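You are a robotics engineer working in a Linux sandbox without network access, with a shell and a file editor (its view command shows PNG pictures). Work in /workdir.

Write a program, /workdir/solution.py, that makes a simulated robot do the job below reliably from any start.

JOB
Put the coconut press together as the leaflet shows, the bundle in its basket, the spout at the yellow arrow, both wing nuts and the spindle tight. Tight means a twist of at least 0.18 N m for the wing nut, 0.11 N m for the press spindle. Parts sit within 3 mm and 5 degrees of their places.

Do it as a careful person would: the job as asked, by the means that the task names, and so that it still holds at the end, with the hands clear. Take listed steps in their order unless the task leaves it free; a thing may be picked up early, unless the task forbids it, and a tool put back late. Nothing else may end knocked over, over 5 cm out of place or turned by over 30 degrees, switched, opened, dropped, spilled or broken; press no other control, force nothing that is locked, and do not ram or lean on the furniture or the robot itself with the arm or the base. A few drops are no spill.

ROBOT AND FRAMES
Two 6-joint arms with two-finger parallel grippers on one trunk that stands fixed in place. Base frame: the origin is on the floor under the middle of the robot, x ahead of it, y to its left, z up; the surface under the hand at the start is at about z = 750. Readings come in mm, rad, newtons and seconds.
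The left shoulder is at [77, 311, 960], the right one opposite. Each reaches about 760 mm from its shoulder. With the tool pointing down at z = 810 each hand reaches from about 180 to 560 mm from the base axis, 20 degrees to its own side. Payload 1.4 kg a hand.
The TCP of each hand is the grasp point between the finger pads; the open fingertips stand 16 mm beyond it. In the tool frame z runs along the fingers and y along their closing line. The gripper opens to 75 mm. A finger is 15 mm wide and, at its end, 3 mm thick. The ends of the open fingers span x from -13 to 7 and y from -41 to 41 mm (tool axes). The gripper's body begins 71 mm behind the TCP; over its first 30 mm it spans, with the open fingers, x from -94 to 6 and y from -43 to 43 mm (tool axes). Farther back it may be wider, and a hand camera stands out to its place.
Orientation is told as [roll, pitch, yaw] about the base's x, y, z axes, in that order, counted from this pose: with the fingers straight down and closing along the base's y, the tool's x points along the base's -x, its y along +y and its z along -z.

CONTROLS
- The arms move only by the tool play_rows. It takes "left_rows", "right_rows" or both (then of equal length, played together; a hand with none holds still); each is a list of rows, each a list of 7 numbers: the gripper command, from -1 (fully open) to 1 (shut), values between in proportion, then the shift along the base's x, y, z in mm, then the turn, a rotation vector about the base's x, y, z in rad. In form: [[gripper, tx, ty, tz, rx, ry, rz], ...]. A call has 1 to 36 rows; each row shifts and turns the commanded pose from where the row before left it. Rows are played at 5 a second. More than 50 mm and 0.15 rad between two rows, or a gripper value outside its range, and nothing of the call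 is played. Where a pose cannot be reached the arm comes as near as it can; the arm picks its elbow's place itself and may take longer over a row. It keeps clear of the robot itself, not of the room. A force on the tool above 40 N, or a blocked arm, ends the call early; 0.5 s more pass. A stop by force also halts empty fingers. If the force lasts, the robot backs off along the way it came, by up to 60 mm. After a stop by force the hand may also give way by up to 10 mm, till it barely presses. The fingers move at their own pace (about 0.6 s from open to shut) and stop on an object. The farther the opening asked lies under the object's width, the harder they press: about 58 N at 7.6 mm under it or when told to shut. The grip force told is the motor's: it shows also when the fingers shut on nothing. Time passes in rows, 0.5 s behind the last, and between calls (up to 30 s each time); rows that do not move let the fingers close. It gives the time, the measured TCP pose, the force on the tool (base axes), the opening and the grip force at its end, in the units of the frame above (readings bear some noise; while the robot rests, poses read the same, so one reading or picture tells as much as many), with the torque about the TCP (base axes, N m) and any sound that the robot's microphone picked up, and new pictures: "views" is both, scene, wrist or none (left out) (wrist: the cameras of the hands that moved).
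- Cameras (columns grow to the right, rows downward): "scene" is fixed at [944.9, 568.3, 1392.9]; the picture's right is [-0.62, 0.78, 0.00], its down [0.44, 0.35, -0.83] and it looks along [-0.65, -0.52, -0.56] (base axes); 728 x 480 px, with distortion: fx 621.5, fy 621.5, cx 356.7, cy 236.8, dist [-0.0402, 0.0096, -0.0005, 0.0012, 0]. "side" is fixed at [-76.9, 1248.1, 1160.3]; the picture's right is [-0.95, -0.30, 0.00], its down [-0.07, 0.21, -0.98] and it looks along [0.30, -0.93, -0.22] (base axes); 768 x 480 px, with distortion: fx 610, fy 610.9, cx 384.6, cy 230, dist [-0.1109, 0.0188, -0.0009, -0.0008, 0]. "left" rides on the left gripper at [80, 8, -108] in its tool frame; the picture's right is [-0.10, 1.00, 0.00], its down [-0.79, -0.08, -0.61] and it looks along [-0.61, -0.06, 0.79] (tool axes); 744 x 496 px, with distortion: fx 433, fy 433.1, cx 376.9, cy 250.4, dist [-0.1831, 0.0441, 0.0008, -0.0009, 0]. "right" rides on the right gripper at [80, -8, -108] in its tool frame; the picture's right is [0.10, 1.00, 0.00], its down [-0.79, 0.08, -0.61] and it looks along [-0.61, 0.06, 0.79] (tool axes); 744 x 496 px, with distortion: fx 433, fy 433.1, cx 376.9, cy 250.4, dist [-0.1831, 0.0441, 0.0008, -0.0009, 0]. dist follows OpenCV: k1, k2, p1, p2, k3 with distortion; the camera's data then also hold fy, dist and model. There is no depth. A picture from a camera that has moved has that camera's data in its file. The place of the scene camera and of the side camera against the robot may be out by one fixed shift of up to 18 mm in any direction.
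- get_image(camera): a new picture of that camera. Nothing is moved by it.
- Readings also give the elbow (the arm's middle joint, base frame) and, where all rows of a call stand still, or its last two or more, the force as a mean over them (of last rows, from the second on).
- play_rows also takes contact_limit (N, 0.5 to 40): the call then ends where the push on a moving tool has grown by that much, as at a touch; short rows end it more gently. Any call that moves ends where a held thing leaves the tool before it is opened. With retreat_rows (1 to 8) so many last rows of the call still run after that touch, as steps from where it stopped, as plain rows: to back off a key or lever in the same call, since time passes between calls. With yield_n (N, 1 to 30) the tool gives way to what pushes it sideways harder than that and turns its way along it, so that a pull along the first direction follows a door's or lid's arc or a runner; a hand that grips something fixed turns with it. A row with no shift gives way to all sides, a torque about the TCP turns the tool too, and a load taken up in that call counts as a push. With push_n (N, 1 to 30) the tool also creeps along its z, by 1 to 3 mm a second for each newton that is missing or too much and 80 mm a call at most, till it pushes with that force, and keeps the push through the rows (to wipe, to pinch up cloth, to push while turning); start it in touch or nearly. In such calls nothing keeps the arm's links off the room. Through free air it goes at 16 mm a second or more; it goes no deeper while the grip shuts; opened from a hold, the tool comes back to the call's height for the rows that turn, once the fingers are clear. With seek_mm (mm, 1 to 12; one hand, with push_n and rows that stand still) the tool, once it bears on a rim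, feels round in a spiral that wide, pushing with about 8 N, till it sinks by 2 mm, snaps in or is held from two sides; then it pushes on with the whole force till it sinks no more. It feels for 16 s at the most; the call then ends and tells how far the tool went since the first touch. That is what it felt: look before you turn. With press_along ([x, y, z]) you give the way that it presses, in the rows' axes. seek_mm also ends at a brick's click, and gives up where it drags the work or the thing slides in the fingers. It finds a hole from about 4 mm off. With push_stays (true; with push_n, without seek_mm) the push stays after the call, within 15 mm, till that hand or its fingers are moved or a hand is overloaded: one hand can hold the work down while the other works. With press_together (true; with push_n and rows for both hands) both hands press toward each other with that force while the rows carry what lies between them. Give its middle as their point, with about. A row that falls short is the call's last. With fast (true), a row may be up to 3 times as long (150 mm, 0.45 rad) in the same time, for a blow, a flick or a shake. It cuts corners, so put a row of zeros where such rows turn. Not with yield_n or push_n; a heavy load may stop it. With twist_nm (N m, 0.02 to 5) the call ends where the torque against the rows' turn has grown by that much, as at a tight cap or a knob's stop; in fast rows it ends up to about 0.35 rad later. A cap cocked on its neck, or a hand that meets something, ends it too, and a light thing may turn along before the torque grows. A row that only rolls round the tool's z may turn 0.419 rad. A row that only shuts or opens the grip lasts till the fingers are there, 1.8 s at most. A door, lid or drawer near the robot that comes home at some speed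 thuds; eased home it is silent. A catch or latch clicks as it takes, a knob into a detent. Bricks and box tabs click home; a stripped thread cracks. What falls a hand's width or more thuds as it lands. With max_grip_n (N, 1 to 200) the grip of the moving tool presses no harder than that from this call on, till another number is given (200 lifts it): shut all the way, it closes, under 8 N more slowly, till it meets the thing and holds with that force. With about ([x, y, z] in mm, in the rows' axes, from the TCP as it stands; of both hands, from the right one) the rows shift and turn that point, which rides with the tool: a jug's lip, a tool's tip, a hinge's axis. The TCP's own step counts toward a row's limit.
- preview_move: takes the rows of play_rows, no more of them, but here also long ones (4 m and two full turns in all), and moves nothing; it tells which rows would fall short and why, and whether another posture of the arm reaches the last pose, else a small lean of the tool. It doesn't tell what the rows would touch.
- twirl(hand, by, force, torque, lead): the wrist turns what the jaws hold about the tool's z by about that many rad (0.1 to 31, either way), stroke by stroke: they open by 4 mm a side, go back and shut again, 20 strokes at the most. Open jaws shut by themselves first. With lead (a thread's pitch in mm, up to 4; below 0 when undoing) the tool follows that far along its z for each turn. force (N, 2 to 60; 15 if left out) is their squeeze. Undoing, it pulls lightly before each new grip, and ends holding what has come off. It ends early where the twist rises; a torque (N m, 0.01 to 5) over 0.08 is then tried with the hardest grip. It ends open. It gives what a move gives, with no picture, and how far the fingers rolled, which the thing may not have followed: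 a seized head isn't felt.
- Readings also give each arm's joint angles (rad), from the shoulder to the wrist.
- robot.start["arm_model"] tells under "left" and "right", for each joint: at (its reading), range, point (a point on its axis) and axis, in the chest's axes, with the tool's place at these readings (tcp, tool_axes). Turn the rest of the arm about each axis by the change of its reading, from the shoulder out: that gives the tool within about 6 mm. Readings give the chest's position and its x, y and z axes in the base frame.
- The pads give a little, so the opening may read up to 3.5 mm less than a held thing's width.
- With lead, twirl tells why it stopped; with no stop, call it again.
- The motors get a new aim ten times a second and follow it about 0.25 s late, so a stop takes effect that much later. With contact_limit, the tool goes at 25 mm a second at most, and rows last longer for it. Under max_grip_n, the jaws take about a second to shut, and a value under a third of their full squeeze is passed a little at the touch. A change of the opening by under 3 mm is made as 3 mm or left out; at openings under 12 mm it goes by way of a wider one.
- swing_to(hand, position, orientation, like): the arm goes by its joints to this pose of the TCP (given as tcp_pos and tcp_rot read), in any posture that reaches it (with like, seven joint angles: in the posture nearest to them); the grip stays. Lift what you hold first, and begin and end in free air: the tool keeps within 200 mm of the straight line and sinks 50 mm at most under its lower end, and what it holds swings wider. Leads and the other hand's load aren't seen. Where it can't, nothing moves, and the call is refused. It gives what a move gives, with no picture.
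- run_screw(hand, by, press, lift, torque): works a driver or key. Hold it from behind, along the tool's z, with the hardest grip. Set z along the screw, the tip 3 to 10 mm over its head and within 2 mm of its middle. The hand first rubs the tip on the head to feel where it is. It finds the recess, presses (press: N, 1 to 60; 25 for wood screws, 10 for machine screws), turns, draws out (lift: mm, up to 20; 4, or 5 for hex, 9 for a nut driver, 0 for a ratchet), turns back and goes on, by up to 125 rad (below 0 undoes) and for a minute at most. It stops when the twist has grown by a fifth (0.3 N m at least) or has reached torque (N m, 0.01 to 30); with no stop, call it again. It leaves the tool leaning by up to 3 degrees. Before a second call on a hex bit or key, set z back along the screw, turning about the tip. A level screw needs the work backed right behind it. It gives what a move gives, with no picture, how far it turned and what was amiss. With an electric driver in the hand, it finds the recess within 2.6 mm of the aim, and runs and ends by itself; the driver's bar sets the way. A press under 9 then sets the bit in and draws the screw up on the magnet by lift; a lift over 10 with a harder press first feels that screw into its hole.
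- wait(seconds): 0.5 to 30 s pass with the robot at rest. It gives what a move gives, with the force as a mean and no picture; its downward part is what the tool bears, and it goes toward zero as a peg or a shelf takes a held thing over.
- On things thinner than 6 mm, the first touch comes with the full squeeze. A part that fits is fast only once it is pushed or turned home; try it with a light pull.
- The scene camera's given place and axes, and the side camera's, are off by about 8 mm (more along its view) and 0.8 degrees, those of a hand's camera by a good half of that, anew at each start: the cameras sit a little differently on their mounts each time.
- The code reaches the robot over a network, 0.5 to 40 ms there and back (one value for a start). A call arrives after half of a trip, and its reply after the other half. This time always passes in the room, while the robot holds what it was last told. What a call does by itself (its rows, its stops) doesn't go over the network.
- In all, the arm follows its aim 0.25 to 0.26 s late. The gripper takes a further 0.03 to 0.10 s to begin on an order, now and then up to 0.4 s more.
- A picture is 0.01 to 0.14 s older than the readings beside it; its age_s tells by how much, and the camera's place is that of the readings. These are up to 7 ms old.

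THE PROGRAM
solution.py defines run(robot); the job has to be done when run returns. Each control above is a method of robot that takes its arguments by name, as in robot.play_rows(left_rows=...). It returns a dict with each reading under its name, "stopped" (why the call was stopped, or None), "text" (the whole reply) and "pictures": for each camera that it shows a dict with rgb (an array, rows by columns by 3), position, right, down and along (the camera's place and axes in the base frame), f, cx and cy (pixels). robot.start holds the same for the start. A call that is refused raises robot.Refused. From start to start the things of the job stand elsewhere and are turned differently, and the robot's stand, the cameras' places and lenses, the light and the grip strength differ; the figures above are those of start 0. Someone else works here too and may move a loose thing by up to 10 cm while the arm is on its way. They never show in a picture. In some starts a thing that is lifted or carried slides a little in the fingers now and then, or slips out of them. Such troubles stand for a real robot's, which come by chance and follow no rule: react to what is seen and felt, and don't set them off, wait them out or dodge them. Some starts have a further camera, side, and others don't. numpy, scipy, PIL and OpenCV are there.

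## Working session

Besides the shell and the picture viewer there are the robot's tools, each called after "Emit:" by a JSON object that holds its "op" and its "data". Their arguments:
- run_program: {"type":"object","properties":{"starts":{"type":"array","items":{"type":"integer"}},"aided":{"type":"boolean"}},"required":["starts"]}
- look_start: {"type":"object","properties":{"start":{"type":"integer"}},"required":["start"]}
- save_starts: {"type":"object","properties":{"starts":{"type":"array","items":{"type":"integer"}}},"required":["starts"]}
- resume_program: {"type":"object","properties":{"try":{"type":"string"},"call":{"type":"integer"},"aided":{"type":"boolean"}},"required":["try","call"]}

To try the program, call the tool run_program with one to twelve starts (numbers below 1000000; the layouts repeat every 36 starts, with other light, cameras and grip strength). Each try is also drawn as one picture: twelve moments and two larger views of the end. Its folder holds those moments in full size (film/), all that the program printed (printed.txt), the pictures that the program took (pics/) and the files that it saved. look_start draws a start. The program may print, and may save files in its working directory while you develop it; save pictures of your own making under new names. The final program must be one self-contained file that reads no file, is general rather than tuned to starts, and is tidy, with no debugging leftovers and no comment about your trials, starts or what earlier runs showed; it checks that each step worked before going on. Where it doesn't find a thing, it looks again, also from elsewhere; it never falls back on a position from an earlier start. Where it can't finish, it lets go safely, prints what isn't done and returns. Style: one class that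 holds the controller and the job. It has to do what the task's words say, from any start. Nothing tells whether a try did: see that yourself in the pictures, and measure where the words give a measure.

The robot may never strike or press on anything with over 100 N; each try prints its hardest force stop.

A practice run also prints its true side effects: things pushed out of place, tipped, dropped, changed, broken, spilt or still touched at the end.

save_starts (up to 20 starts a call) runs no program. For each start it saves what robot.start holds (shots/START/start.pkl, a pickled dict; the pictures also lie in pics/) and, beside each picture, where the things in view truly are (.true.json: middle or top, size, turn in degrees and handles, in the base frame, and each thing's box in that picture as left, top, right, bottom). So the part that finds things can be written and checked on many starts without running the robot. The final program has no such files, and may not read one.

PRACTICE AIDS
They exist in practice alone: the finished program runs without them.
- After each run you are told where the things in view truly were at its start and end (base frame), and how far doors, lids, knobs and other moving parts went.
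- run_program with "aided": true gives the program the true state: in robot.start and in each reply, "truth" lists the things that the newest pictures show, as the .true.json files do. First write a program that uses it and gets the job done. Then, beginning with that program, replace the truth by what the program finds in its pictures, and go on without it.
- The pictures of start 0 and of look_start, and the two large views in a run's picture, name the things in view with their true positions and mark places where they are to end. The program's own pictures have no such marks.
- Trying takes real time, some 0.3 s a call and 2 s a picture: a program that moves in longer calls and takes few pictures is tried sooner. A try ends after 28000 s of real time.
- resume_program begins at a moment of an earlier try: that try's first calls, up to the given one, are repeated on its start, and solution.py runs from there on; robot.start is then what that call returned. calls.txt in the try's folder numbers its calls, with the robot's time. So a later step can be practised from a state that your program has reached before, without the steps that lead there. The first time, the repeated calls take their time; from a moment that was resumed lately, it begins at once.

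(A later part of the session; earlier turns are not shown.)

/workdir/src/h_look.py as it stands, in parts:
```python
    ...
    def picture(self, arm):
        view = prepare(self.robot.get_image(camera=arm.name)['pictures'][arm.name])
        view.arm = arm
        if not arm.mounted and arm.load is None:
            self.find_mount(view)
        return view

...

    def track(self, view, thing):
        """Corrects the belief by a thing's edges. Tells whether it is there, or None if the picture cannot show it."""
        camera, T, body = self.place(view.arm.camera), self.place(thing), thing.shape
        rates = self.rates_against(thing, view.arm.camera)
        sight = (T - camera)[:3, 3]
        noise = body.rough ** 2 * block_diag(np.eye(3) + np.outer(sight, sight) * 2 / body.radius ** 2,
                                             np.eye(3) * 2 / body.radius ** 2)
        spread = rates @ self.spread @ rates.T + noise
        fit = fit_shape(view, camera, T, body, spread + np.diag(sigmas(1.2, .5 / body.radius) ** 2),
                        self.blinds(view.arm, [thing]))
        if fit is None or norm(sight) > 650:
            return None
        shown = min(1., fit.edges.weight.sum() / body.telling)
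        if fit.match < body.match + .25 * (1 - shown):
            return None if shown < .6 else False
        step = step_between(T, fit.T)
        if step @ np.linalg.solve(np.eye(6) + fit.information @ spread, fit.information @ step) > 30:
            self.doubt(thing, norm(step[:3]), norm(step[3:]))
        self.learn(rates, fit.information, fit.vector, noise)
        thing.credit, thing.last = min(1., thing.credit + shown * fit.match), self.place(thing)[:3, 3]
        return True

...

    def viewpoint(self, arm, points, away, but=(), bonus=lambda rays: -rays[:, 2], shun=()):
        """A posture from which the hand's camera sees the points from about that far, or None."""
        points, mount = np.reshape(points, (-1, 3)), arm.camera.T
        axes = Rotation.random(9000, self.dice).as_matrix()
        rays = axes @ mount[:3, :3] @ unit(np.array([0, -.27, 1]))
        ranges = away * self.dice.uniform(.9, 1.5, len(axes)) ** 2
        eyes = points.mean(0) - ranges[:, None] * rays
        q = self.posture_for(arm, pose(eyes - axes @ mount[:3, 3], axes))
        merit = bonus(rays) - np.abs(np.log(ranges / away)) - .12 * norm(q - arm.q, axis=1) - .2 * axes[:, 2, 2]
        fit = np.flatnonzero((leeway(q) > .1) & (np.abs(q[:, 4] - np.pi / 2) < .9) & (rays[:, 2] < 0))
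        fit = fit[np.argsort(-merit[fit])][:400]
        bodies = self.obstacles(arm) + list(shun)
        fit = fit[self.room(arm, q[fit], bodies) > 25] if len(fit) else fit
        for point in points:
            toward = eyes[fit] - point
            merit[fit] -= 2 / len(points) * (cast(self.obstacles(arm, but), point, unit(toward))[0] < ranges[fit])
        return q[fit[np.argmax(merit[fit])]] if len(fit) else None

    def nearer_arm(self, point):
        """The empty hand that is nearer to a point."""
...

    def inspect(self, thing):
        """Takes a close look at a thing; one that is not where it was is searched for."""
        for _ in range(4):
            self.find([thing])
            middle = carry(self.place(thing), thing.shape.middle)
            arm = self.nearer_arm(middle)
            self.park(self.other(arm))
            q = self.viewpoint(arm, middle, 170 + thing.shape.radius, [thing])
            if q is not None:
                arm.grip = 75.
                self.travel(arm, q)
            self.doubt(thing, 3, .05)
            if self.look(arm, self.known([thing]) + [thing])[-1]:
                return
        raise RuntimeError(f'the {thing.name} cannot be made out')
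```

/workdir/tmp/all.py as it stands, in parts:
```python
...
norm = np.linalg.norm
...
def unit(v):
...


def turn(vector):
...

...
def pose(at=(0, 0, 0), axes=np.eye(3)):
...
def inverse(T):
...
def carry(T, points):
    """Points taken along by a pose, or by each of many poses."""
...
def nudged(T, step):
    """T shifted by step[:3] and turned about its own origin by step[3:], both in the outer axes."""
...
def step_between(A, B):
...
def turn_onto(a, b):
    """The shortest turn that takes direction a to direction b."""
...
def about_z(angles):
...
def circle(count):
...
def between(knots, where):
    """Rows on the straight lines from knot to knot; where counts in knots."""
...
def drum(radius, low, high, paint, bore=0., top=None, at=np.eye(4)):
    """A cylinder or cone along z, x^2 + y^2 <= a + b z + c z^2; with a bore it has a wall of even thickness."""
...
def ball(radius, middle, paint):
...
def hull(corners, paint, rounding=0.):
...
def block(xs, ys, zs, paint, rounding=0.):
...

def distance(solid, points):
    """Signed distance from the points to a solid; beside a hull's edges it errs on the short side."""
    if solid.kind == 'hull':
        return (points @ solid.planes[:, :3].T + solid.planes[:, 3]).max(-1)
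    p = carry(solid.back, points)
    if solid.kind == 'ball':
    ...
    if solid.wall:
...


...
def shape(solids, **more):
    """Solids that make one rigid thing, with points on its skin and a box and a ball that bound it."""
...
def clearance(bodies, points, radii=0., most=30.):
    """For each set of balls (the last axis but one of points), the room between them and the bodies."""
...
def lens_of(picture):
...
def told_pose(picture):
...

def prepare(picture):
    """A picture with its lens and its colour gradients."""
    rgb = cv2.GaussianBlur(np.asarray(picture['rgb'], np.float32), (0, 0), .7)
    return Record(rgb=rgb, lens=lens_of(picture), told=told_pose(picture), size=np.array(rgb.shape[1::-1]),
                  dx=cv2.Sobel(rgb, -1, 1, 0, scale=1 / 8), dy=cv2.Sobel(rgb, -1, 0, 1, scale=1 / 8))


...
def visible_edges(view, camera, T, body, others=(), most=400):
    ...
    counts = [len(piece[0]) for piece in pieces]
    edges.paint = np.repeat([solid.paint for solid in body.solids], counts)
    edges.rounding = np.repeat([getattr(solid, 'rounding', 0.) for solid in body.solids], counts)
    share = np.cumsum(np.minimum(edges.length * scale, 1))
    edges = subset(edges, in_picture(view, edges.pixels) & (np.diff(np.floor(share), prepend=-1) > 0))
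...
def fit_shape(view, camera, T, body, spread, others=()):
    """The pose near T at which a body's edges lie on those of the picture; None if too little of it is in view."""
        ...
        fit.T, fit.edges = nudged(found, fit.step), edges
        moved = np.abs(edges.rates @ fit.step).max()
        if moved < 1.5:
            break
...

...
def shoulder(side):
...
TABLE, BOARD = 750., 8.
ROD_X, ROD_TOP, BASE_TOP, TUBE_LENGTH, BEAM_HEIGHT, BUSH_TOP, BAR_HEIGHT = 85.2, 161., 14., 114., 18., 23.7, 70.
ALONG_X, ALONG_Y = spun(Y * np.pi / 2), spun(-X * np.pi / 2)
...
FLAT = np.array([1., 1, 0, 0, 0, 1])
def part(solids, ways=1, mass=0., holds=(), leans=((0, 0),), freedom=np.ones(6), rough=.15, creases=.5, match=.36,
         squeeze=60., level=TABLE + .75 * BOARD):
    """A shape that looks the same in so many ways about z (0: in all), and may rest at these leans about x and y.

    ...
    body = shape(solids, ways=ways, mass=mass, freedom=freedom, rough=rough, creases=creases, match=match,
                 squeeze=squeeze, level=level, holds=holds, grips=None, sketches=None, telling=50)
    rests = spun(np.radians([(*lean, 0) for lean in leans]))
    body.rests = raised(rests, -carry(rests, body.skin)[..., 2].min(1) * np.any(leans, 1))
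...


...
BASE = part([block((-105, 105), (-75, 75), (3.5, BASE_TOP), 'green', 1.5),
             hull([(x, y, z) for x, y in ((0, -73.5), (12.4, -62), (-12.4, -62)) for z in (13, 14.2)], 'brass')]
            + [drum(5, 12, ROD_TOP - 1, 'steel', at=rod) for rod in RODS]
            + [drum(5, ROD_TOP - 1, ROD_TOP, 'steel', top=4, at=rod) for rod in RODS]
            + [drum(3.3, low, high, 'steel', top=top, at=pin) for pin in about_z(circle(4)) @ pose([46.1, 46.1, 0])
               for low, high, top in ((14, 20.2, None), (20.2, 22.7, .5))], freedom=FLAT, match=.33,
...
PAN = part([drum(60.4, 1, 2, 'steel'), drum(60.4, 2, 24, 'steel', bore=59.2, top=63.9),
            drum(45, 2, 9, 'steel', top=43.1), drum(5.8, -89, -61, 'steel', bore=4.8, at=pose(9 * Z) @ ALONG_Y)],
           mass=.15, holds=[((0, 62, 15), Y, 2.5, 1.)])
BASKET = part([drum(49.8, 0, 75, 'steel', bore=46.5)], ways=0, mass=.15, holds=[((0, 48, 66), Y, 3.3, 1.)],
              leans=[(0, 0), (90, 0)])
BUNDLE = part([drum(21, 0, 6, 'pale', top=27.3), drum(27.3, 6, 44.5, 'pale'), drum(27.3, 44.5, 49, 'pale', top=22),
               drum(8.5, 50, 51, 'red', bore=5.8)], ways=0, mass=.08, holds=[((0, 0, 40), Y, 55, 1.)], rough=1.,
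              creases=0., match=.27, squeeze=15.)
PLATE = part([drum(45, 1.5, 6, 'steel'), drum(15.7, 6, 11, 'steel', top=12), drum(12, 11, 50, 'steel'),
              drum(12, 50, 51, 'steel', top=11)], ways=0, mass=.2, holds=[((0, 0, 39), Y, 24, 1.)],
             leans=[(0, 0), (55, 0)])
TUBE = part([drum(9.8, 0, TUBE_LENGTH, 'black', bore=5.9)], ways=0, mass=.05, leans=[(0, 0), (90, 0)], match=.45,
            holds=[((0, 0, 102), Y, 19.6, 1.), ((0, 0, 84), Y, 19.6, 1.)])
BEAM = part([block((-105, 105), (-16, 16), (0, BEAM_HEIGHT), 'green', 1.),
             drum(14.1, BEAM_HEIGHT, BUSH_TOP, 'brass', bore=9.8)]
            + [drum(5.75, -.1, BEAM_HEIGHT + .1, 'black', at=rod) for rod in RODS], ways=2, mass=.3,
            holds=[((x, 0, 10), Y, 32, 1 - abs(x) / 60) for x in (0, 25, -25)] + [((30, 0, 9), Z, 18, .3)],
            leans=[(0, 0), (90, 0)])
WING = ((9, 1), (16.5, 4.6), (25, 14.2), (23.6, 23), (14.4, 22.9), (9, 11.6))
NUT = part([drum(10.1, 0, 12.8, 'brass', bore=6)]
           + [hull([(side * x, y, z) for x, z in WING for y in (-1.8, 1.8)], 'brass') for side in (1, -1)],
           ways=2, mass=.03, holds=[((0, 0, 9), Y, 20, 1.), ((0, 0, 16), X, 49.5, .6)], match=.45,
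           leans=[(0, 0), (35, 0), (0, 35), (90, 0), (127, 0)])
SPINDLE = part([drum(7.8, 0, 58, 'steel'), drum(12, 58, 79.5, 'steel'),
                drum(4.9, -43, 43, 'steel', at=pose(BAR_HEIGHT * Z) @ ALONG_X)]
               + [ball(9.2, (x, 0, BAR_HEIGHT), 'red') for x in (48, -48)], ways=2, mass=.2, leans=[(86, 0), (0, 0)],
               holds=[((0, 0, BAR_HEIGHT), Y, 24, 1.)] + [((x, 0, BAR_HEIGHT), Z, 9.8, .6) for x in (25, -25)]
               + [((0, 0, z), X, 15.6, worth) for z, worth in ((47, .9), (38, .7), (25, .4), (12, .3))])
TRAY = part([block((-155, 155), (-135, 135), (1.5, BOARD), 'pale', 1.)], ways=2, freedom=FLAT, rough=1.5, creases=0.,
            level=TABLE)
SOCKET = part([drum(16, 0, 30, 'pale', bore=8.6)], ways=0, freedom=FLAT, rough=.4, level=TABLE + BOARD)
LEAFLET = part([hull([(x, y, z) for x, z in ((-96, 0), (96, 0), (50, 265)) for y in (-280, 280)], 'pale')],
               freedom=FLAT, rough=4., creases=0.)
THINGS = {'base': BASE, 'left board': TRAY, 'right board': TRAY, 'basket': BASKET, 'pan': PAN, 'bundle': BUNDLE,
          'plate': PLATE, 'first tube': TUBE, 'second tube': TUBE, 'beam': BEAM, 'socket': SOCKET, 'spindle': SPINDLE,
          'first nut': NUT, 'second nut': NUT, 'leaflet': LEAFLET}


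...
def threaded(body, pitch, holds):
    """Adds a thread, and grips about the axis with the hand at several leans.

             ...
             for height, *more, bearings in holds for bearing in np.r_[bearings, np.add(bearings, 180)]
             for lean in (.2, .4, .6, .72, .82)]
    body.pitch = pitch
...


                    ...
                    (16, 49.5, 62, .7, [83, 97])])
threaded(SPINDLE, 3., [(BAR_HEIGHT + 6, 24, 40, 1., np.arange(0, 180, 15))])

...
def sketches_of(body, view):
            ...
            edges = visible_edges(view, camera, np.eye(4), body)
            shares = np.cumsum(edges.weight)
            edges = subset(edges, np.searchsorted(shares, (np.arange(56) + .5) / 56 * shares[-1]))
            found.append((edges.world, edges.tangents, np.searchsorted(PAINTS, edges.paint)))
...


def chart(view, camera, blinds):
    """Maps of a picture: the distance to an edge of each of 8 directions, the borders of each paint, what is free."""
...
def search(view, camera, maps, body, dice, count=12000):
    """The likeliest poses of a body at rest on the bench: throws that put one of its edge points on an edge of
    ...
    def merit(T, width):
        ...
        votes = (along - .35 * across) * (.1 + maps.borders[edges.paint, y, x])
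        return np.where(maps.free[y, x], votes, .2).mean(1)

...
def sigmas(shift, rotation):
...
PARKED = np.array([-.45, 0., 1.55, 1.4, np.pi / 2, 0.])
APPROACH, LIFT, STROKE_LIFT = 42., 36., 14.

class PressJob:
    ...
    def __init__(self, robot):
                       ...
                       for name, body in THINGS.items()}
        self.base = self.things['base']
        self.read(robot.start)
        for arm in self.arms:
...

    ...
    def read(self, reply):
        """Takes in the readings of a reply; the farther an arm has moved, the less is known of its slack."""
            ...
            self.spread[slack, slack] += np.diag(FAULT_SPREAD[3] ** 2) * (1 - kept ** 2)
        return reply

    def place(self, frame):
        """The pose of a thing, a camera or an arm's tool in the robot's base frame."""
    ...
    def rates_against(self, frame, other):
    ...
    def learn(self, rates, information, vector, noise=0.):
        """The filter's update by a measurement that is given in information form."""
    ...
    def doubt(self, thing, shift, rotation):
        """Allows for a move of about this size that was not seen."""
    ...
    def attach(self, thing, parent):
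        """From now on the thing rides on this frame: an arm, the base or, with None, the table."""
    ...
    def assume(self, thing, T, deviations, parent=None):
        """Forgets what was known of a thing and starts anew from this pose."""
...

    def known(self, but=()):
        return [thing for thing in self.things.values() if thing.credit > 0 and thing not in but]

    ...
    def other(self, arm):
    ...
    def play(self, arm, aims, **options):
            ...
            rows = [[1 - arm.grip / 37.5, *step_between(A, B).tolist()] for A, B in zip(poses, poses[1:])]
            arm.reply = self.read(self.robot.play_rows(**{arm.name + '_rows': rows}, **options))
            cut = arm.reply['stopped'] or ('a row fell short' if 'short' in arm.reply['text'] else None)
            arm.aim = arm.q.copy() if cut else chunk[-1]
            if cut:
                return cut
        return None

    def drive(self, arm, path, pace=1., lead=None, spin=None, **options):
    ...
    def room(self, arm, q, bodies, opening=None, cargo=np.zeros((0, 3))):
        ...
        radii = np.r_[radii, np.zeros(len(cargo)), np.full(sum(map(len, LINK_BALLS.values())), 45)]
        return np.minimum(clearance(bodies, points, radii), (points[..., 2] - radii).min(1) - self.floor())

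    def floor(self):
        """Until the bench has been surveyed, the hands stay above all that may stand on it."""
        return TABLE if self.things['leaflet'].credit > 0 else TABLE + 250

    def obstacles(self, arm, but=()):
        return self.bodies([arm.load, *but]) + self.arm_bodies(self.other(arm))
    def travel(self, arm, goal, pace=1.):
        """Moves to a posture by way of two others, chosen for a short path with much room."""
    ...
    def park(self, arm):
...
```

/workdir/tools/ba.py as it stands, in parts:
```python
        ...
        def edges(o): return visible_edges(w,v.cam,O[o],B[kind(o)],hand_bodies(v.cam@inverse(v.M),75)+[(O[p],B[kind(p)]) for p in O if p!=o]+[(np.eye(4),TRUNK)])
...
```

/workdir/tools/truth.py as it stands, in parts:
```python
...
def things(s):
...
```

View /workdir/tmp/a.png

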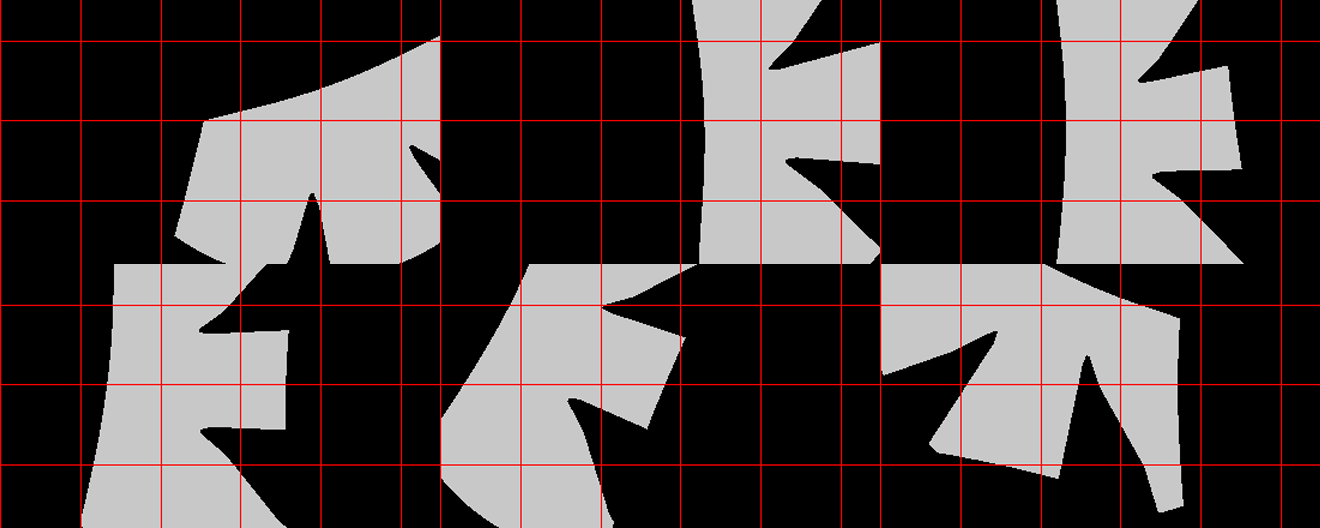

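```bash
cd /workdir && grep -l "left the tool" runs/*/log.txt; for r in $(grep -l "left the tool" runs/*/log.txt | head -3); do grep -v "  miss" $r | grep -B3 -A6 "left the tool" | cut -c1-200 | head -24; echo; done; tools/lg 021 440 514 | head -40
```

```text
runs/016_start0/log.txt
runs/020_start0/log.txt
 343  539.6 wind -45 None F[ 8.  -2.3  4.5] M[-0.06  0.3  -0.05] o20.5 tool moved [-7.1 2.3 1.2 -4.5 -17.7 3.6] load [2.0 -1.0 10.5 -16.5 11.9 -32.1]
 344  539.6  see l base True m0.65 w38 [-0.1 -0.0 -0.1 -0.0 0.0 -0.0] -> [390.   26.1 750. ] y18.2 l0.1
 344  539.6  see l first nut False m0.33 w44 [2.4 -0.6 -1.5 -1.0 1.7 0.2] -> [308.7   1.7 907.7] y104.8 l20.0
 345  541.6 TEXT play_rows stopped in row 7 (right hand): the held thing left the tool; the commanded pose is now the measured one
 345  541.6 wind -45 stopped in row 7 (right hand): the held thing left the tool; the commanded pose is now the measured one F[-1.7 -3.2 -1.2] M[ 0.03  0.01 -0.02] o0.0 tool moved [-33.7 -4.0 -20.1 -1
 346  541.6  see l base True m0.47 w55 [0.4 -0.1 -0.3 -0.1 -0.2 -0.0] -> [390.   26.1 750. ] y18.2 l0.1
 346  541.6  see l first nut False m0.03 w41 [-0.8 -0.2 0.4 0.0 -0.2 -0.0] -> [275.6  -6.6 887.9] y114.0 l26.7
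 347  543.6 wind -45 None F[-1.5 -3.6 -0.5] M[-0.01 -0.03  0.  ] o0.0 tool moved [-30.9 19.5 -13.2 -14.5 9.0 4.8] load [56.2 38.1 -22.6 4.2 29.9 -12.1]
 348  543.6  see l base True m0.50 w55 [0.5 0.4 -0.2 -0.2 -0.0 0.0] -> [390.   26.1 750. ] y18.2 l0.1
 348  543.6  see l first nut False m0.08 w46 [-0.4 0.3 -0.5 -0.1 -0.1 -0.1] -> [242.    8.6 874.9] y126.2 l30.0
 349  545.1 lower right => -5.4 of -8.0 F[ 0.1 -1.6 -0.9] M[0.05 0.01 0.03] o0.0 rel[-147.5 29.5 129.9 -27.2 22.0 105.3] cpu0.0

 442  864.4 step 36.7 None got 34.9 F[ 0.2 -0.9  0.1] M[-0.02  0.    0.17] o47.5
 443  864.4  see r base True m0.76 w256 [0.6 -0.1 0.0 0.0 0.0 0.0] -> [390.8  25.6 750. ] y17.9 l0.2
 443  864.4  see r first nut True m0.64 w164 [-0.4 -0.1 0.3 0.1 0.5 -5.1] -> [310.2  -0.8 897.3] y109.9 l0.2
 444  865.8 TEXT play_rows stopped in row 3 (right hand): the held thing left the tool; the commanded pose is now the measured one
 444  865.8 step 41.3 stopped in row 3 (right hand): the held thing left the tool; the commanded pose is now the measured one got 44.6 F[ 0.5 -1.1  1.8] M[ 0.28 -0.1  -0.45] o31.2
 448  874.7 travel l [ 304.  413. 1046.]  err [0.7 -0.1 0.7 -0.2 -0.0 0.3] cpu0.1
 449  878.1 travel r [ 449. -379.  872.]  err [-0.5 0.0 0.2 0.2 -1.2 2.4] cpu0.1
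 450  878.1  see r right board True m0.97 w204 [-1.7 -0.6 -1.6 0.1 0.4 0.2] -> [ 382.9 -275.2  750. ] y7.2 l0.0
 450  878.1  see r socket True m0.89 w52 [0.3 -0.7 -2.5 -1.1 -0.6 -0.0] -> [ 475.6 -334.2  758. ] y0.0 l0.0
 450  878.1  see r leaflet False m0.19 w75 [-0.1 0.2 -0.1 0.1 -0.0 -0.2] -> [703.6  25.6 750. ] y0.2 l0.0
 450  878.1  see r spindle True m0.55 w214 [-0.4 -0.5 0.4 2.5 0.2 0.6] -> [ 422.5 -333.6  767. ] y51.3 l88.5

 442  861.2 take right spindle => (True, 'F[ 0.4  0.5 -3. ] M[-0.02 -0.01  0.  ] o9.1', '[1.0 0.1 0.6 -1.3 -0.3 0.3]', array([  0., -26., -10.,  -4.,  -0.,  -2.])) cpu0.4
 443  865.0 travel r [ 403. -271.  818.]  err [-2.7 -1.4 -0.7 0.1 0.6 0.1] cpu0.1
 450  874.4 travel r [ 438. -260.  877.]  err [0.7 0.3 1.5 0.1 -0.1 -0.3] cpu0.1
 451  874.4 plan_grip spindle => right m0.16 tcp[-26.  11.  70.] z[ 0.12 -0.08 -0.99] x[-0.98  0.14 -0.13] stop[ 460.89 -199.62  765.65] cpu1.8
 452  879.3 travel r [ 397. -269.  822.]  err [-0.6 -0.9 -1.0 -0.0 0.2 -0.3] cpu0.0
 458  885.5 take right spindle => (True, 'F[ 0.6 -0.5 -3.6] M[-0.04  0.01  0.01] o9.1', '[-0.6 0.0 0.5 0.2 -0.0 0.2]', array([  1., -19., -16.,   3.,   2.,   0.])) cpu0.4
 459  887.1 travel r [ 414. -259.  817.]  err [-2.4 -0.5 -0.8 -0.0 0.6 -0.1] cpu0.1
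 466  895.5 travel r [ 450. -239.  886.]  err [0.6 0.3 1.8 -0.2 -0.1 -0.2] cpu0.0
 467  895.5 plan_grip spindle => right m0.16 tcp[-0. 11. 47.] z[-0.06  0.05 -1.  ] x[-0.28 -0.96 -0.03] stop[ 304.77 -261.12  765.72] cpu1.8
 468  901.4 travel r [ 446. -246.  819.]  err [-0.5 0.4 -0.9 0.3 0.3 -0.4] cpu0.0
 474  908.7 take right spindle => (False, 'F[ 0.6  0.6 -1.1] M[-0.02 -0.04 -0.04] o36.1', False, array([ -3., -21.,   4.,  -3.,  -3.,  -6.])) cpu0.4
 475  911.5 travel r [ 443. -213.  881.]  err [0.0 0.2 -1.8 -0.1 0.2 -0.2] cpu0.1
 476  911.5 plan_grip spindle => right m0.20 tcp[-0. 10. 50.] z[-0.08  0.04 -1.  ] x[0.28 0.96 0.01] stopNone cpu0.1
 477  919.1 travel r [ 454. -248.  823.]  err [4.9 -0.1 2.3 -0.1 -1.0 -0.2] cpu0.1
 483  926.4 take right spindle => (False, 'F[ 0.1  0.1 -1.5] M[-0.03 -0.02  0.02] o35.7', False, array([ -5., -11.,  -9.,   5.,   0.,  -9.])) cpu0.3
 484  928.6 travel r [ 457. -261.  885.]  err [0.2 -0.3 1.7 -0.1 -0.1 -0.0] cpu0.0
 485  928.6 plan_grip spindle => right m0.18 tcp[-0. 10. 50.] z[-0.14  0.06 -0.99] x[0.29 0.96 0.01] stopNone cpu0.1
 486  931.0 travel r [ 452. -251.  820.]  err [-0.4 -0.2 -1.2 -0.2 0.1 -0.4] cpu0.0
 492  937.2 take right spindle => (True, 'F[-2.3 -0.3 -3.9] M[ 0.02 -0.07 -0.02] o14.8', '[-5.4 0.4 -1.9 -2.8 4.8 0.0]', array([ -1., -21., -13.,   4.,  -6.,  -2.])) cpu0.4
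 494  946.7 travel r [387.  12. 959.]  err [-0.7 -1.7 -5.6 -1.1 2.0 -0.3] cpu0.1
 496  949.8 travel l [ 283.   77. 1002.]  err [1.1 1.1 1.5 0.2 -0.2 0.2] cpu0.1
 505  958.4 lower right => 6.0 of 7.0 F[-1.6 -2.7  1.5] M[-0.23  0.12 -0.07] o14.8 rel[0.1 -0.2 150.3 -0.0 0.2 150.1] cpu0.0
 506  959.9 lower right => 0.4 of 7.0 F[-1.7 -3.   2.5] M[-0.02  0.24 -0.06] o14.8 rel[0.7 0.5 150.1 -0.7 -0.9 150.1] cpu0.0
 507  961.4 lower right => 0.7 of 7.0 F[-0.7 -3.9  3.5] M[-0.05  0.41  0.02] o14.8 rel[2.0 1.4 149.7 -1.5 -2.2 150.4] cpu0.0
 514  965.7 cpu 11.026970654
```

```bash
cd /workdir && cat > tools/ed.py <<'E'
def ed(f,*pairs):
    p='/workdir/'+(f if '/' in f else 'src/'+f+'.py');s=open(p).read()
    for a,b in zip(pairs[::2],pairs[1::2]):
        assert s.count(a)==1,(f,s.count(a),a[:80])
        s=s.replace(a,b)
    open(p,'w').write(s)
E
cd tools && python3 - <<'E'
from ed import ed
ed('a_geom',"""def distance(solid, points):""",'''def telltale(solid):
    """Marks a solid that has to be seen to know a thing and its heading."""
    solid.telltale = True
    return solid


def distance(solid, points):''')
ed('b_edges',"""    edges.paint = np.repeat([solid.paint for solid in body.solids], counts)
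    edges.rounding = np.repeat([getattr(solid, 'rounding', 0.) for solid in body.solids], counts)
""","""    for name in ('paint', 'rounding', 'telltale'):
        setattr(edges, name, np.repeat([getattr(solid, name, False) for solid in body.solids], counts))
""","""        moved = np.abs(edges.rates @ fit.step).max()
""","""        fit.telltale = fit.votes[edges.telltale].sum() / (edges.telltale.sum() + 3)
        moved = np.abs(edges.rates @ fit.step).max()
""")
ed('d_parts',"""             hull([(x, y, z) for x, y in ((0, -73.5), (12.4, -62), (-12.4, -62)) for z in (13, 14.2)], 'brass')]""",
"""             telltale(hull([(x, y, z) for x, y in ((0, -73.5), (12.4, -62), (-12.4, -62)) for z in (13, 14.2)], 'brass'))]""",
"""            drum(45, 2, 9, 'steel', top=43.1), drum(5.8, -89, -61, 'steel', bore=4.8, at=pose(9 * Z) @ ALONG_Y)],""",
"""            drum(45, 2, 9, 'steel', top=43.1),
            telltale(drum(5.8, -89, -61, 'steel', bore=4.8, at=pose(9 * Z) @ ALONG_Y))],""",
"""drum(8.5, 50, 51, 'red', bore=5.8)], ways=0, mass=.08, holds=[((0, 0, 40), Y, 55, 1.)], rough=1.,
              creases=0., match=.27, squeeze=15.)""","""telltale(drum(8.5, 50, 51, 'red', bore=5.8))], ways=0, mass=.08, holds=[((0, 0, 40), Y, 55, 1.)],
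              leans=[(0, 0), (90, 0)], rough=1., creases=0., match=.27, squeeze=15.)""",
"""drum(14.1, BEAM_HEIGHT, BUSH_TOP, 'brass', bore=9.8)]""","""telltale(drum(14.1, BEAM_HEIGHT, BUSH_TOP, 'brass', bore=9.8))]""",
"""[hull([(side * x, y, z) for x, z in WING for y in (-1.8, 1.8)], 'brass') for""","""[telltale(hull([(side * x, y, z) for x, z in WING for y in (-1.8, 1.8)], 'brass')) for""",
"""[ball(9.2, (x, 0, BAR_HEIGHT), 'red') for x in (48, -48)], ways=2, mass=.2, leans=[(86, 0), (0, 0)],
""","""[telltale(ball(9.2, (x, 0, BAR_HEIGHT), 'red')) for x in (48, -48)],
               ways=2, mass=.2, leans=[(86, 0), (0, 0)],
""","((47, .9), (38, .7), (25, .4), (12, .3))","((41, .9), (33, .6), (23, .4), (12, .3))",
"""LEAFLET = part([hull([(x, y, z) for x, z in ((-96, 0), (96, 0), (50, 265)) for y in (-280, 280)], 'pale')],
               freedom=FLAT, rough=4., creases=0.)
THINGS = {'base': BASE, 'left board': TRAY, 'right board': TRAY, 'basket': BASKET, 'pan': PAN, 'bundle': BUNDLE,
          'plate': PLATE, 'first tube': TUBE, 'second tube': TUBE, 'beam': BEAM, 'socket': SOCKET, 'spindle': SPINDLE,
          'first nut': NUT, 'second nut': NUT, 'leaflet': LEAFLET}
""","""THINGS = {'base': BASE, 'first board': TRAY, 'second board': TRAY, 'pan': PAN, 'basket': BASKET, 'bundle': BUNDLE,
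          'plate': PLATE, 'first tube': TUBE, 'second tube': TUBE, 'beam': BEAM, 'spindle': SPINDLE,
          'first nut': NUT, 'second nut': NUT, 'socket': SOCKET}

# Space to keep out of: all that may stand on the bench before it has been surveyed; the leaflet and what lies beyond
# the bench's ends, counted from between the boards; the peg on which a tube stands.
UNSURVEYED = shape([block((170, 1000), (-900, 900), (TABLE, TABLE + 220), 'pale')]
                   + [block((-300, 1000), (560 * side, 900 * side), (TABLE, 1600), 'pale') for side in (1, -1)])
SURROUNDINGS = shape([hull([(x, y, z) for x, z in ((214, 0), (420, 0), (350, 270)) for y in (-280, 280)], 'pale')]
                     + [block((-700, 700), ends, (0, 900), 'pale') for ends in ((-900, -635), (720, 900))])
PEG = shape([drum(6, 0, 22, 'steel')])
""","grips=None, sketches=None, telling=50)","grips=None, sketches=None,\n                 marked=any(hasattr(solid, 'telltale') for solid in solids))",
"for lean in (.2, .4, .6, .72, .82)]","for lean in (.2, .4, .6, .72, .82, .95)]",
"threaded(SPINDLE, 3., [(BAR_HEIGHT + 6, 24, 40, 1., np.arange(0, 180, 15))])",
"threaded(SPINDLE, 3., [(BAR_HEIGHT + 5, 24, 40, 1., np.arange(-45, 46, 15)), (BAR_HEIGHT + 11, 24, 40, .4, [70, 90, 110])])")
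ed('e_search',"""            shares = np.cumsum(edges.weight)
""","""            shares = np.cumsum(edges.weight / edges.weight.sum() + .25 * edges.telltale / (edges.telltale.sum() + 3))
""","return np.where(maps.free[y, x], votes, .2).mean(1)","return np.where(maps.free[y, x], votes, .2).mean(1) - .08 * (T[:, 2, :3] @ body.rests[0, 2, :3] < .7)")
ed('f_belief',"""APPROACH, LIFT,""","""SURVEY = between([[-.3, .05, 1.55, 1.42, 1.55, 1.3], [-.15, .05, 1.55, 1.42, 1.05, 1.5], [.3, .15, 1.5, 1.4, .92, 1.8]],
                 np.linspace(0, 2, 5))
APPROACH, LIFT,""","STROKE_LIFT = 42., 36., 14.","STROKE_LIFT, RELEASE = 42., 36., 14., 63.",
"""    every picture corrects it. A step that cannot be done raises RuntimeError.\"\"\"""",
"""    every picture corrects it. A step that has to be begun again raises InterruptedError, and one that cannot be
    done raises RuntimeError.\"\"\"""",
"""        self.base = self.things['base']
""","""        self.base, self.bounds = self.things['base'], [(np.eye(4), UNSURVEYED)]
""","""        return reply

""","""        self.reply = reply

""","""    def known(self, but=()):""","""    def lose(self, thing):
        self.attach(thing, None)
        thing.credit, thing.last = 0., carry(self.place(thing), thing.shape.middle)

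    def known(self, but=()):""")
ed('g_move',"""            arm.reply = self.read(self.robot.play_rows(**{arm.name + '_rows': rows}, **options))
            cut = arm.reply['stopped'] or ('a row fell short' if 'short' in arm.reply['text'] else None)
            arm.aim = arm.q.copy() if cut else chunk[-1]
""","""            self.read(self.robot.play_rows(**{arm.name + '_rows': rows}, **options))
            cut = self.reply['stopped'] or ('a row fell short' if 'short' in self.reply['text'] else None)
            arm.aim = arm.q.copy() if cut else chunk[-1]
            if arm.load and arm.grip == 0 and arm.opening < (.8 if 'left the tool' in str(cut) else .3) * arm.held:
                self.lose(arm.load)
                raise InterruptedError
""","min(1) - self.floor())","min(1) - TABLE)","np.minimum(clearance(bodies, points, radii),","np.minimum(clearance(bodies + self.bounds, points, radii),",
'''    def floor(self):
        """Until the bench has been surveyed, the hands stay above all that may stand on it."""
        return TABLE if self.things['leaflet'].credit > 0 else TABLE + 250

''','')
s=open('/workdir/src/h_look.py').read()
a=s.index('    def track(');b=s.index('    def viewpoint(')
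s=s[:a]+'''    def track(self, view, thing, new=False):
        """Corrects the belief by a thing's edges. Tells whether it is there, or None if the picture cannot show it.

        A new thing, just come upon in this picture, has to show its telltale."""
        camera, T, body = self.place(view.arm.camera), self.place(thing), thing.shape
        rates = self.rates_against(thing, view.arm.camera)
        sight = (T - camera)[:3, 3]
        noise = body.rough ** 2 * block_diag(np.eye(3) + np.outer(sight, sight) * 2 / body.radius ** 2,
                                             np.eye(3) * 2 / body.radius ** 2)
        spread = rates @ self.spread @ rates.T + noise
        scope = np.diag(sigmas([4, 4, 8], .09) ** 2) if new else spread + np.diag(sigmas(1.2, .5 / body.radius) ** 2)
        fit = fit_shape(view, camera, T, body, scope, self.blinds(view.arm, [thing])) if norm(sight) < 650 else None
        if fit is None or (new and body.marked and fit.telltale < .22):
            return None
        shown = min(1., fit.edges.weight.sum() / 50)
        if fit.match < body.match + .25 * (1 - shown):
            if shown > .6 and thing.parent is None:
                thing.credit -= .35 * shown
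            return False if shown > .6 else None
        step = step_between(T, fit.T)
        if step @ np.linalg.solve(np.eye(6) + fit.information @ spread, fit.information @ step) > 30:
            self.doubt(thing, norm(step[:3]), norm(step[3:]))
        self.learn(rates, fit.information, fit.vector, noise)
        thing.credit, thing.last = min(1., thing.credit + shown * fit.match), carry(self.place(thing), body.middle)
        return True

    def find_heading(self, view, thing):
        """Turns a thing about its axis to where the picture shows its telltale, if that is not where it was."""
        camera, T, body = self.place(view.arm.camera), self.place(thing), thing.shape
        scope, blinds = np.diag(sigmas(2, .02) ** 2), self.blinds(view.arm, [thing])
        scope[3:, 3:] += np.outer(T[:3, 2], T[:3, 2]) * .1 ** 2
        angles, merits = circle(24)[:24 // body.ways], []
        for angle in angles:
            fit = fit_shape(view, camera, T @ about_z(angle), body, scope, blinds)
            merits.append(fit.telltale if fit and fit.match > body.match else 0)
            if merits[0] > .35:
                return
        if max(merits) > max(.45, merits[0] + .25):
            thing.T = thing.T @ about_z(angles[np.argmax(merits)])
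            self.doubt(thing, 0, .15 * np.abs(thing.T[:3, 2]))

    def look(self, arm, things, turned=None):
        """Takes a picture with a hand's camera and tells for each of the things whether it is where it should be."""
        view = self.picture(arm)
        if turned and turned.shape.ways:
            self.find_heading(view, turned)
        return [self.track(view, thing) for thing in things]

'''+s[b:s.index('    def inspect(')]+'''    def scan(self, arm):
        """Takes a picture and searches it for the things that are not known."""
        view = self.picture(arm)
        for thing in self.known():
            self.track(view, thing)
        camera = self.place(arm.camera)
        maps = chart(view, camera, self.blinds(arm, [thing for thing in self.known() if thing.shape.level == TABLE]))
        wanted = {id(thing.shape): thing.shape for thing in self.things.values() if thing.credit <= 0}
        shot = Record(arm=arm, picture=view.picture, reply=self.reply, camera=camera)
        return [Record(shot=shot, shape=body, T=T, middle=carry(T, body.middle), merit=merit)
                for body in wanted.values() for T, merit in search(view, camera, maps, body, self.dice)]

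    def recall(self, shot):
        """Goes back to the readings of an earlier picture, and gives that picture."""
        self.read(shot.reply)
        return prepare(shot.picture, shot.arm)

    def is_vacant(self, thing, T):
        """Whether the thing could be at this pose: within the arms' range, and not inside something else."""
        body, middle = thing.shape, carry(T, thing.shape.middle)
        others = [(self.place(other), other.shape) for other in self.known([thing]) if other.parent is not thing
                  and other.parent not in self.arms and (other.shape.level == TABLE) == (body.level == TABLE)]
        return (min(norm((middle - shoulder(side))[:2]) for side in (1, -1)) < 700
                and clearance([(B, b) for B, b in self.bounds if b is SURROUNDINGS], middle[None]) > 0
                and clearance(others, carry(T, body.skin)) > -6
                and all(norm((carry(B, b.middle) - middle)[:2]) > .7 * (b.half[1] + body.half[1]) for B, b in others))

    def identify(self, sightings, things, least):
        """Takes for each unknown thing the best sighting that the other pictures bear out."""
        now, shots = self.reply, {id(sighting.shot): sighting.shot for sighting in sightings}

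        def support(one):
            return one.merit + .3 * sum(max(other.merit - .5, 0) for other in sightings if other.shape is one.shape
                                        and other.shot is not one.shot and norm(other.middle - one.middle) < 20)

        for thing in things:
            for one in sorted((one for one in sightings if one.shape is thing.shape), key=support, reverse=True):
                if thing.credit > 0 or support(one) < least:
                    break
                view, last = self.recall(one.shot), thing.last
                change = self.place(view.arm.camera) @ inverse(one.shot.camera)
                T = nudged(one.T, FLAT * step_between(one.T, change @ one.T))
                if self.is_vacant(thing, T):
                    self.assume(thing, T, sigmas([40, 40, 4], [.12, .12, .3]) * thing.shape.freedom + sigmas(.1, .001))
                    thing.credit *= bool(self.track(view, thing, new=True))
                    for shot in shots.values():
                        if thing.credit > 0 and shot is not one.shot:
                            self.track(self.recall(shot), thing)
                    thing.last = thing.last if thing.credit > 0 else last
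                one.merit = 0
        self.read(now)

    def find(self, thing):
        """Searches for a thing that is not known: where it was last, round about, and all over the bench."""
        sightings = []
        for count in range(24):
            if thing.credit > 0:
                return
            spot = self.dice.uniform([260, -500, TABLE], [560, 500, TABLE])
            if thing.last is not None and (count < 6 or count % 3 == 0):
                spot[:2] = thing.last[:2] + self.dice.normal(size=2) * min(25 * count, 120)
            arm = self.nearer_arm(spot)
            if self.go_and_see(arm, spot + 20 * Z, 300):
                sightings += self.scan(arm)
                self.identify(sightings, self.things.values(), max(.45, .68 - .03 * count))
        if thing.credit <= 0:
            raise RuntimeError(f'the {thing.name} is nowhere to be seen')

    def survey(self):
        """Looks over the whole bench from above with both hands, and finds all that is on it."""
        sightings = []
        for arm in self.arms:
            self.park(arm)
        for arm in self.arms:
            for q in (PARKED, *SURVEY):
                self.travel(arm, q)
                sightings += self.scan(arm)
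            self.park(arm)
        boards = [thing for thing in self.things.values() if thing.shape is TRAY]
        self.identify(sightings, [self.base] + boards, .45)
        for board in boards:
            self.find(board)
        right, left = sorted((self.place(board)[:3, 3] for board in boards), key=lambda point: point[1])
        self.bounds = [(pose((left + right) / 2, turn(turn_onto(Y, unit(left - right)) * Z)), SURROUNDINGS)]
        self.identify(sightings, self.things.values(), .5)
        self.bounds += [(self.place(thing), PEG) for thing in self.known() if thing.shape is TUBE]

    def go_and_see(self, arm, point, away, but=()):
        """Brings an empty hand's camera to where it sees a point; tells whether there is such a place."""
        self.park(self.other(arm))
        q = self.viewpoint(arm, point, away, but)
        if q is not None:
            arm.grip = 75.
            self.travel(arm, q)
        return q is not None

    def inspect(self, thing):
        """Takes a close look at a thing; one that is not where it was is searched for."""
        for _ in range(6):
            self.find(thing)
            middle = carry(self.place(thing), thing.shape.middle)
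            arm = self.nearer_arm(middle)
            self.go_and_see(arm, middle, 170 + thing.shape.radius, [thing])
            self.doubt(thing, 3, .05)
            there = self.look(arm, self.known([thing]) + [thing], thing)[-1]
            if there:
                return
            if there is not None:
                self.lose(thing)
        raise RuntimeError(f'the {thing.name} cannot be made out')
'''
s=s.replace("""['pictures'][arm.name])
        view.arm = arm
""","""['pictures'][arm.name], arm)
""").replace("thing.credit *= bool(self.track(view, thing, new=True))","thing.credit = .5 if self.track(view, thing, new=True) else 0.")
open('/workdir/src/h_look.py','w').write(s)
ed('b_edges','''def prepare(picture):
    """A picture with its lens and its colour gradients."""''','''def prepare(picture, arm):
    """A picture of a hand's camera with its lens and its colour gradients."""''',"Record(rgb=rgb, lens=lens_of(picture), told=told_pose(picture), size","Record(picture=picture, arm=arm, rgb=rgb, lens=lens_of(picture), size")
E
grep -n "reply" /workdir/src/*.py | cut -c1-150
```

```text
/workdir/src/c_hand.py:123:def told_tool(reply, hand):
/workdir/src/c_hand.py:124:    return pose(reply[hand + '_tcp_pos'], Rotation.from_euler('xyz', reply[hand + '_tcp_rot']).as_matrix() @ DOWN)
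/workdir/src/f_belief.py:55:    def read(self, reply):
/workdir/src/f_belief.py:56:        """Takes in the readings of a reply; the farther an arm has moved, the less is known of its slack."""
/workdir/src/f_belief.py:58:            arm.told, arm.opening = told_tool(reply, arm.name), reply[arm.name + '_grip_width']
/workdir/src/f_belief.py:66:        self.reply = reply
/workdir/src/g_move.py:11:            cut = self.reply['stopped'] or ('a row fell short' if 'short' in self.reply['text'] else None)
/workdir/src/h_look.py:106:        shot = Record(arm=arm, picture=view.picture, reply=self.reply, camera=camera)
/workdir/src/h_look.py:112:        self.read(shot.reply)
/workdir/src/h_look.py:127:        now, shots = self.reply, {id(sighting.shot): sighting.shot for sighting in sightings}
/workdir/src/k_screw.py:50:        force, torque = (np.array(arm.reply[arm.name + name]) for name in ('_ft_force', '_wrist_torque'))
```

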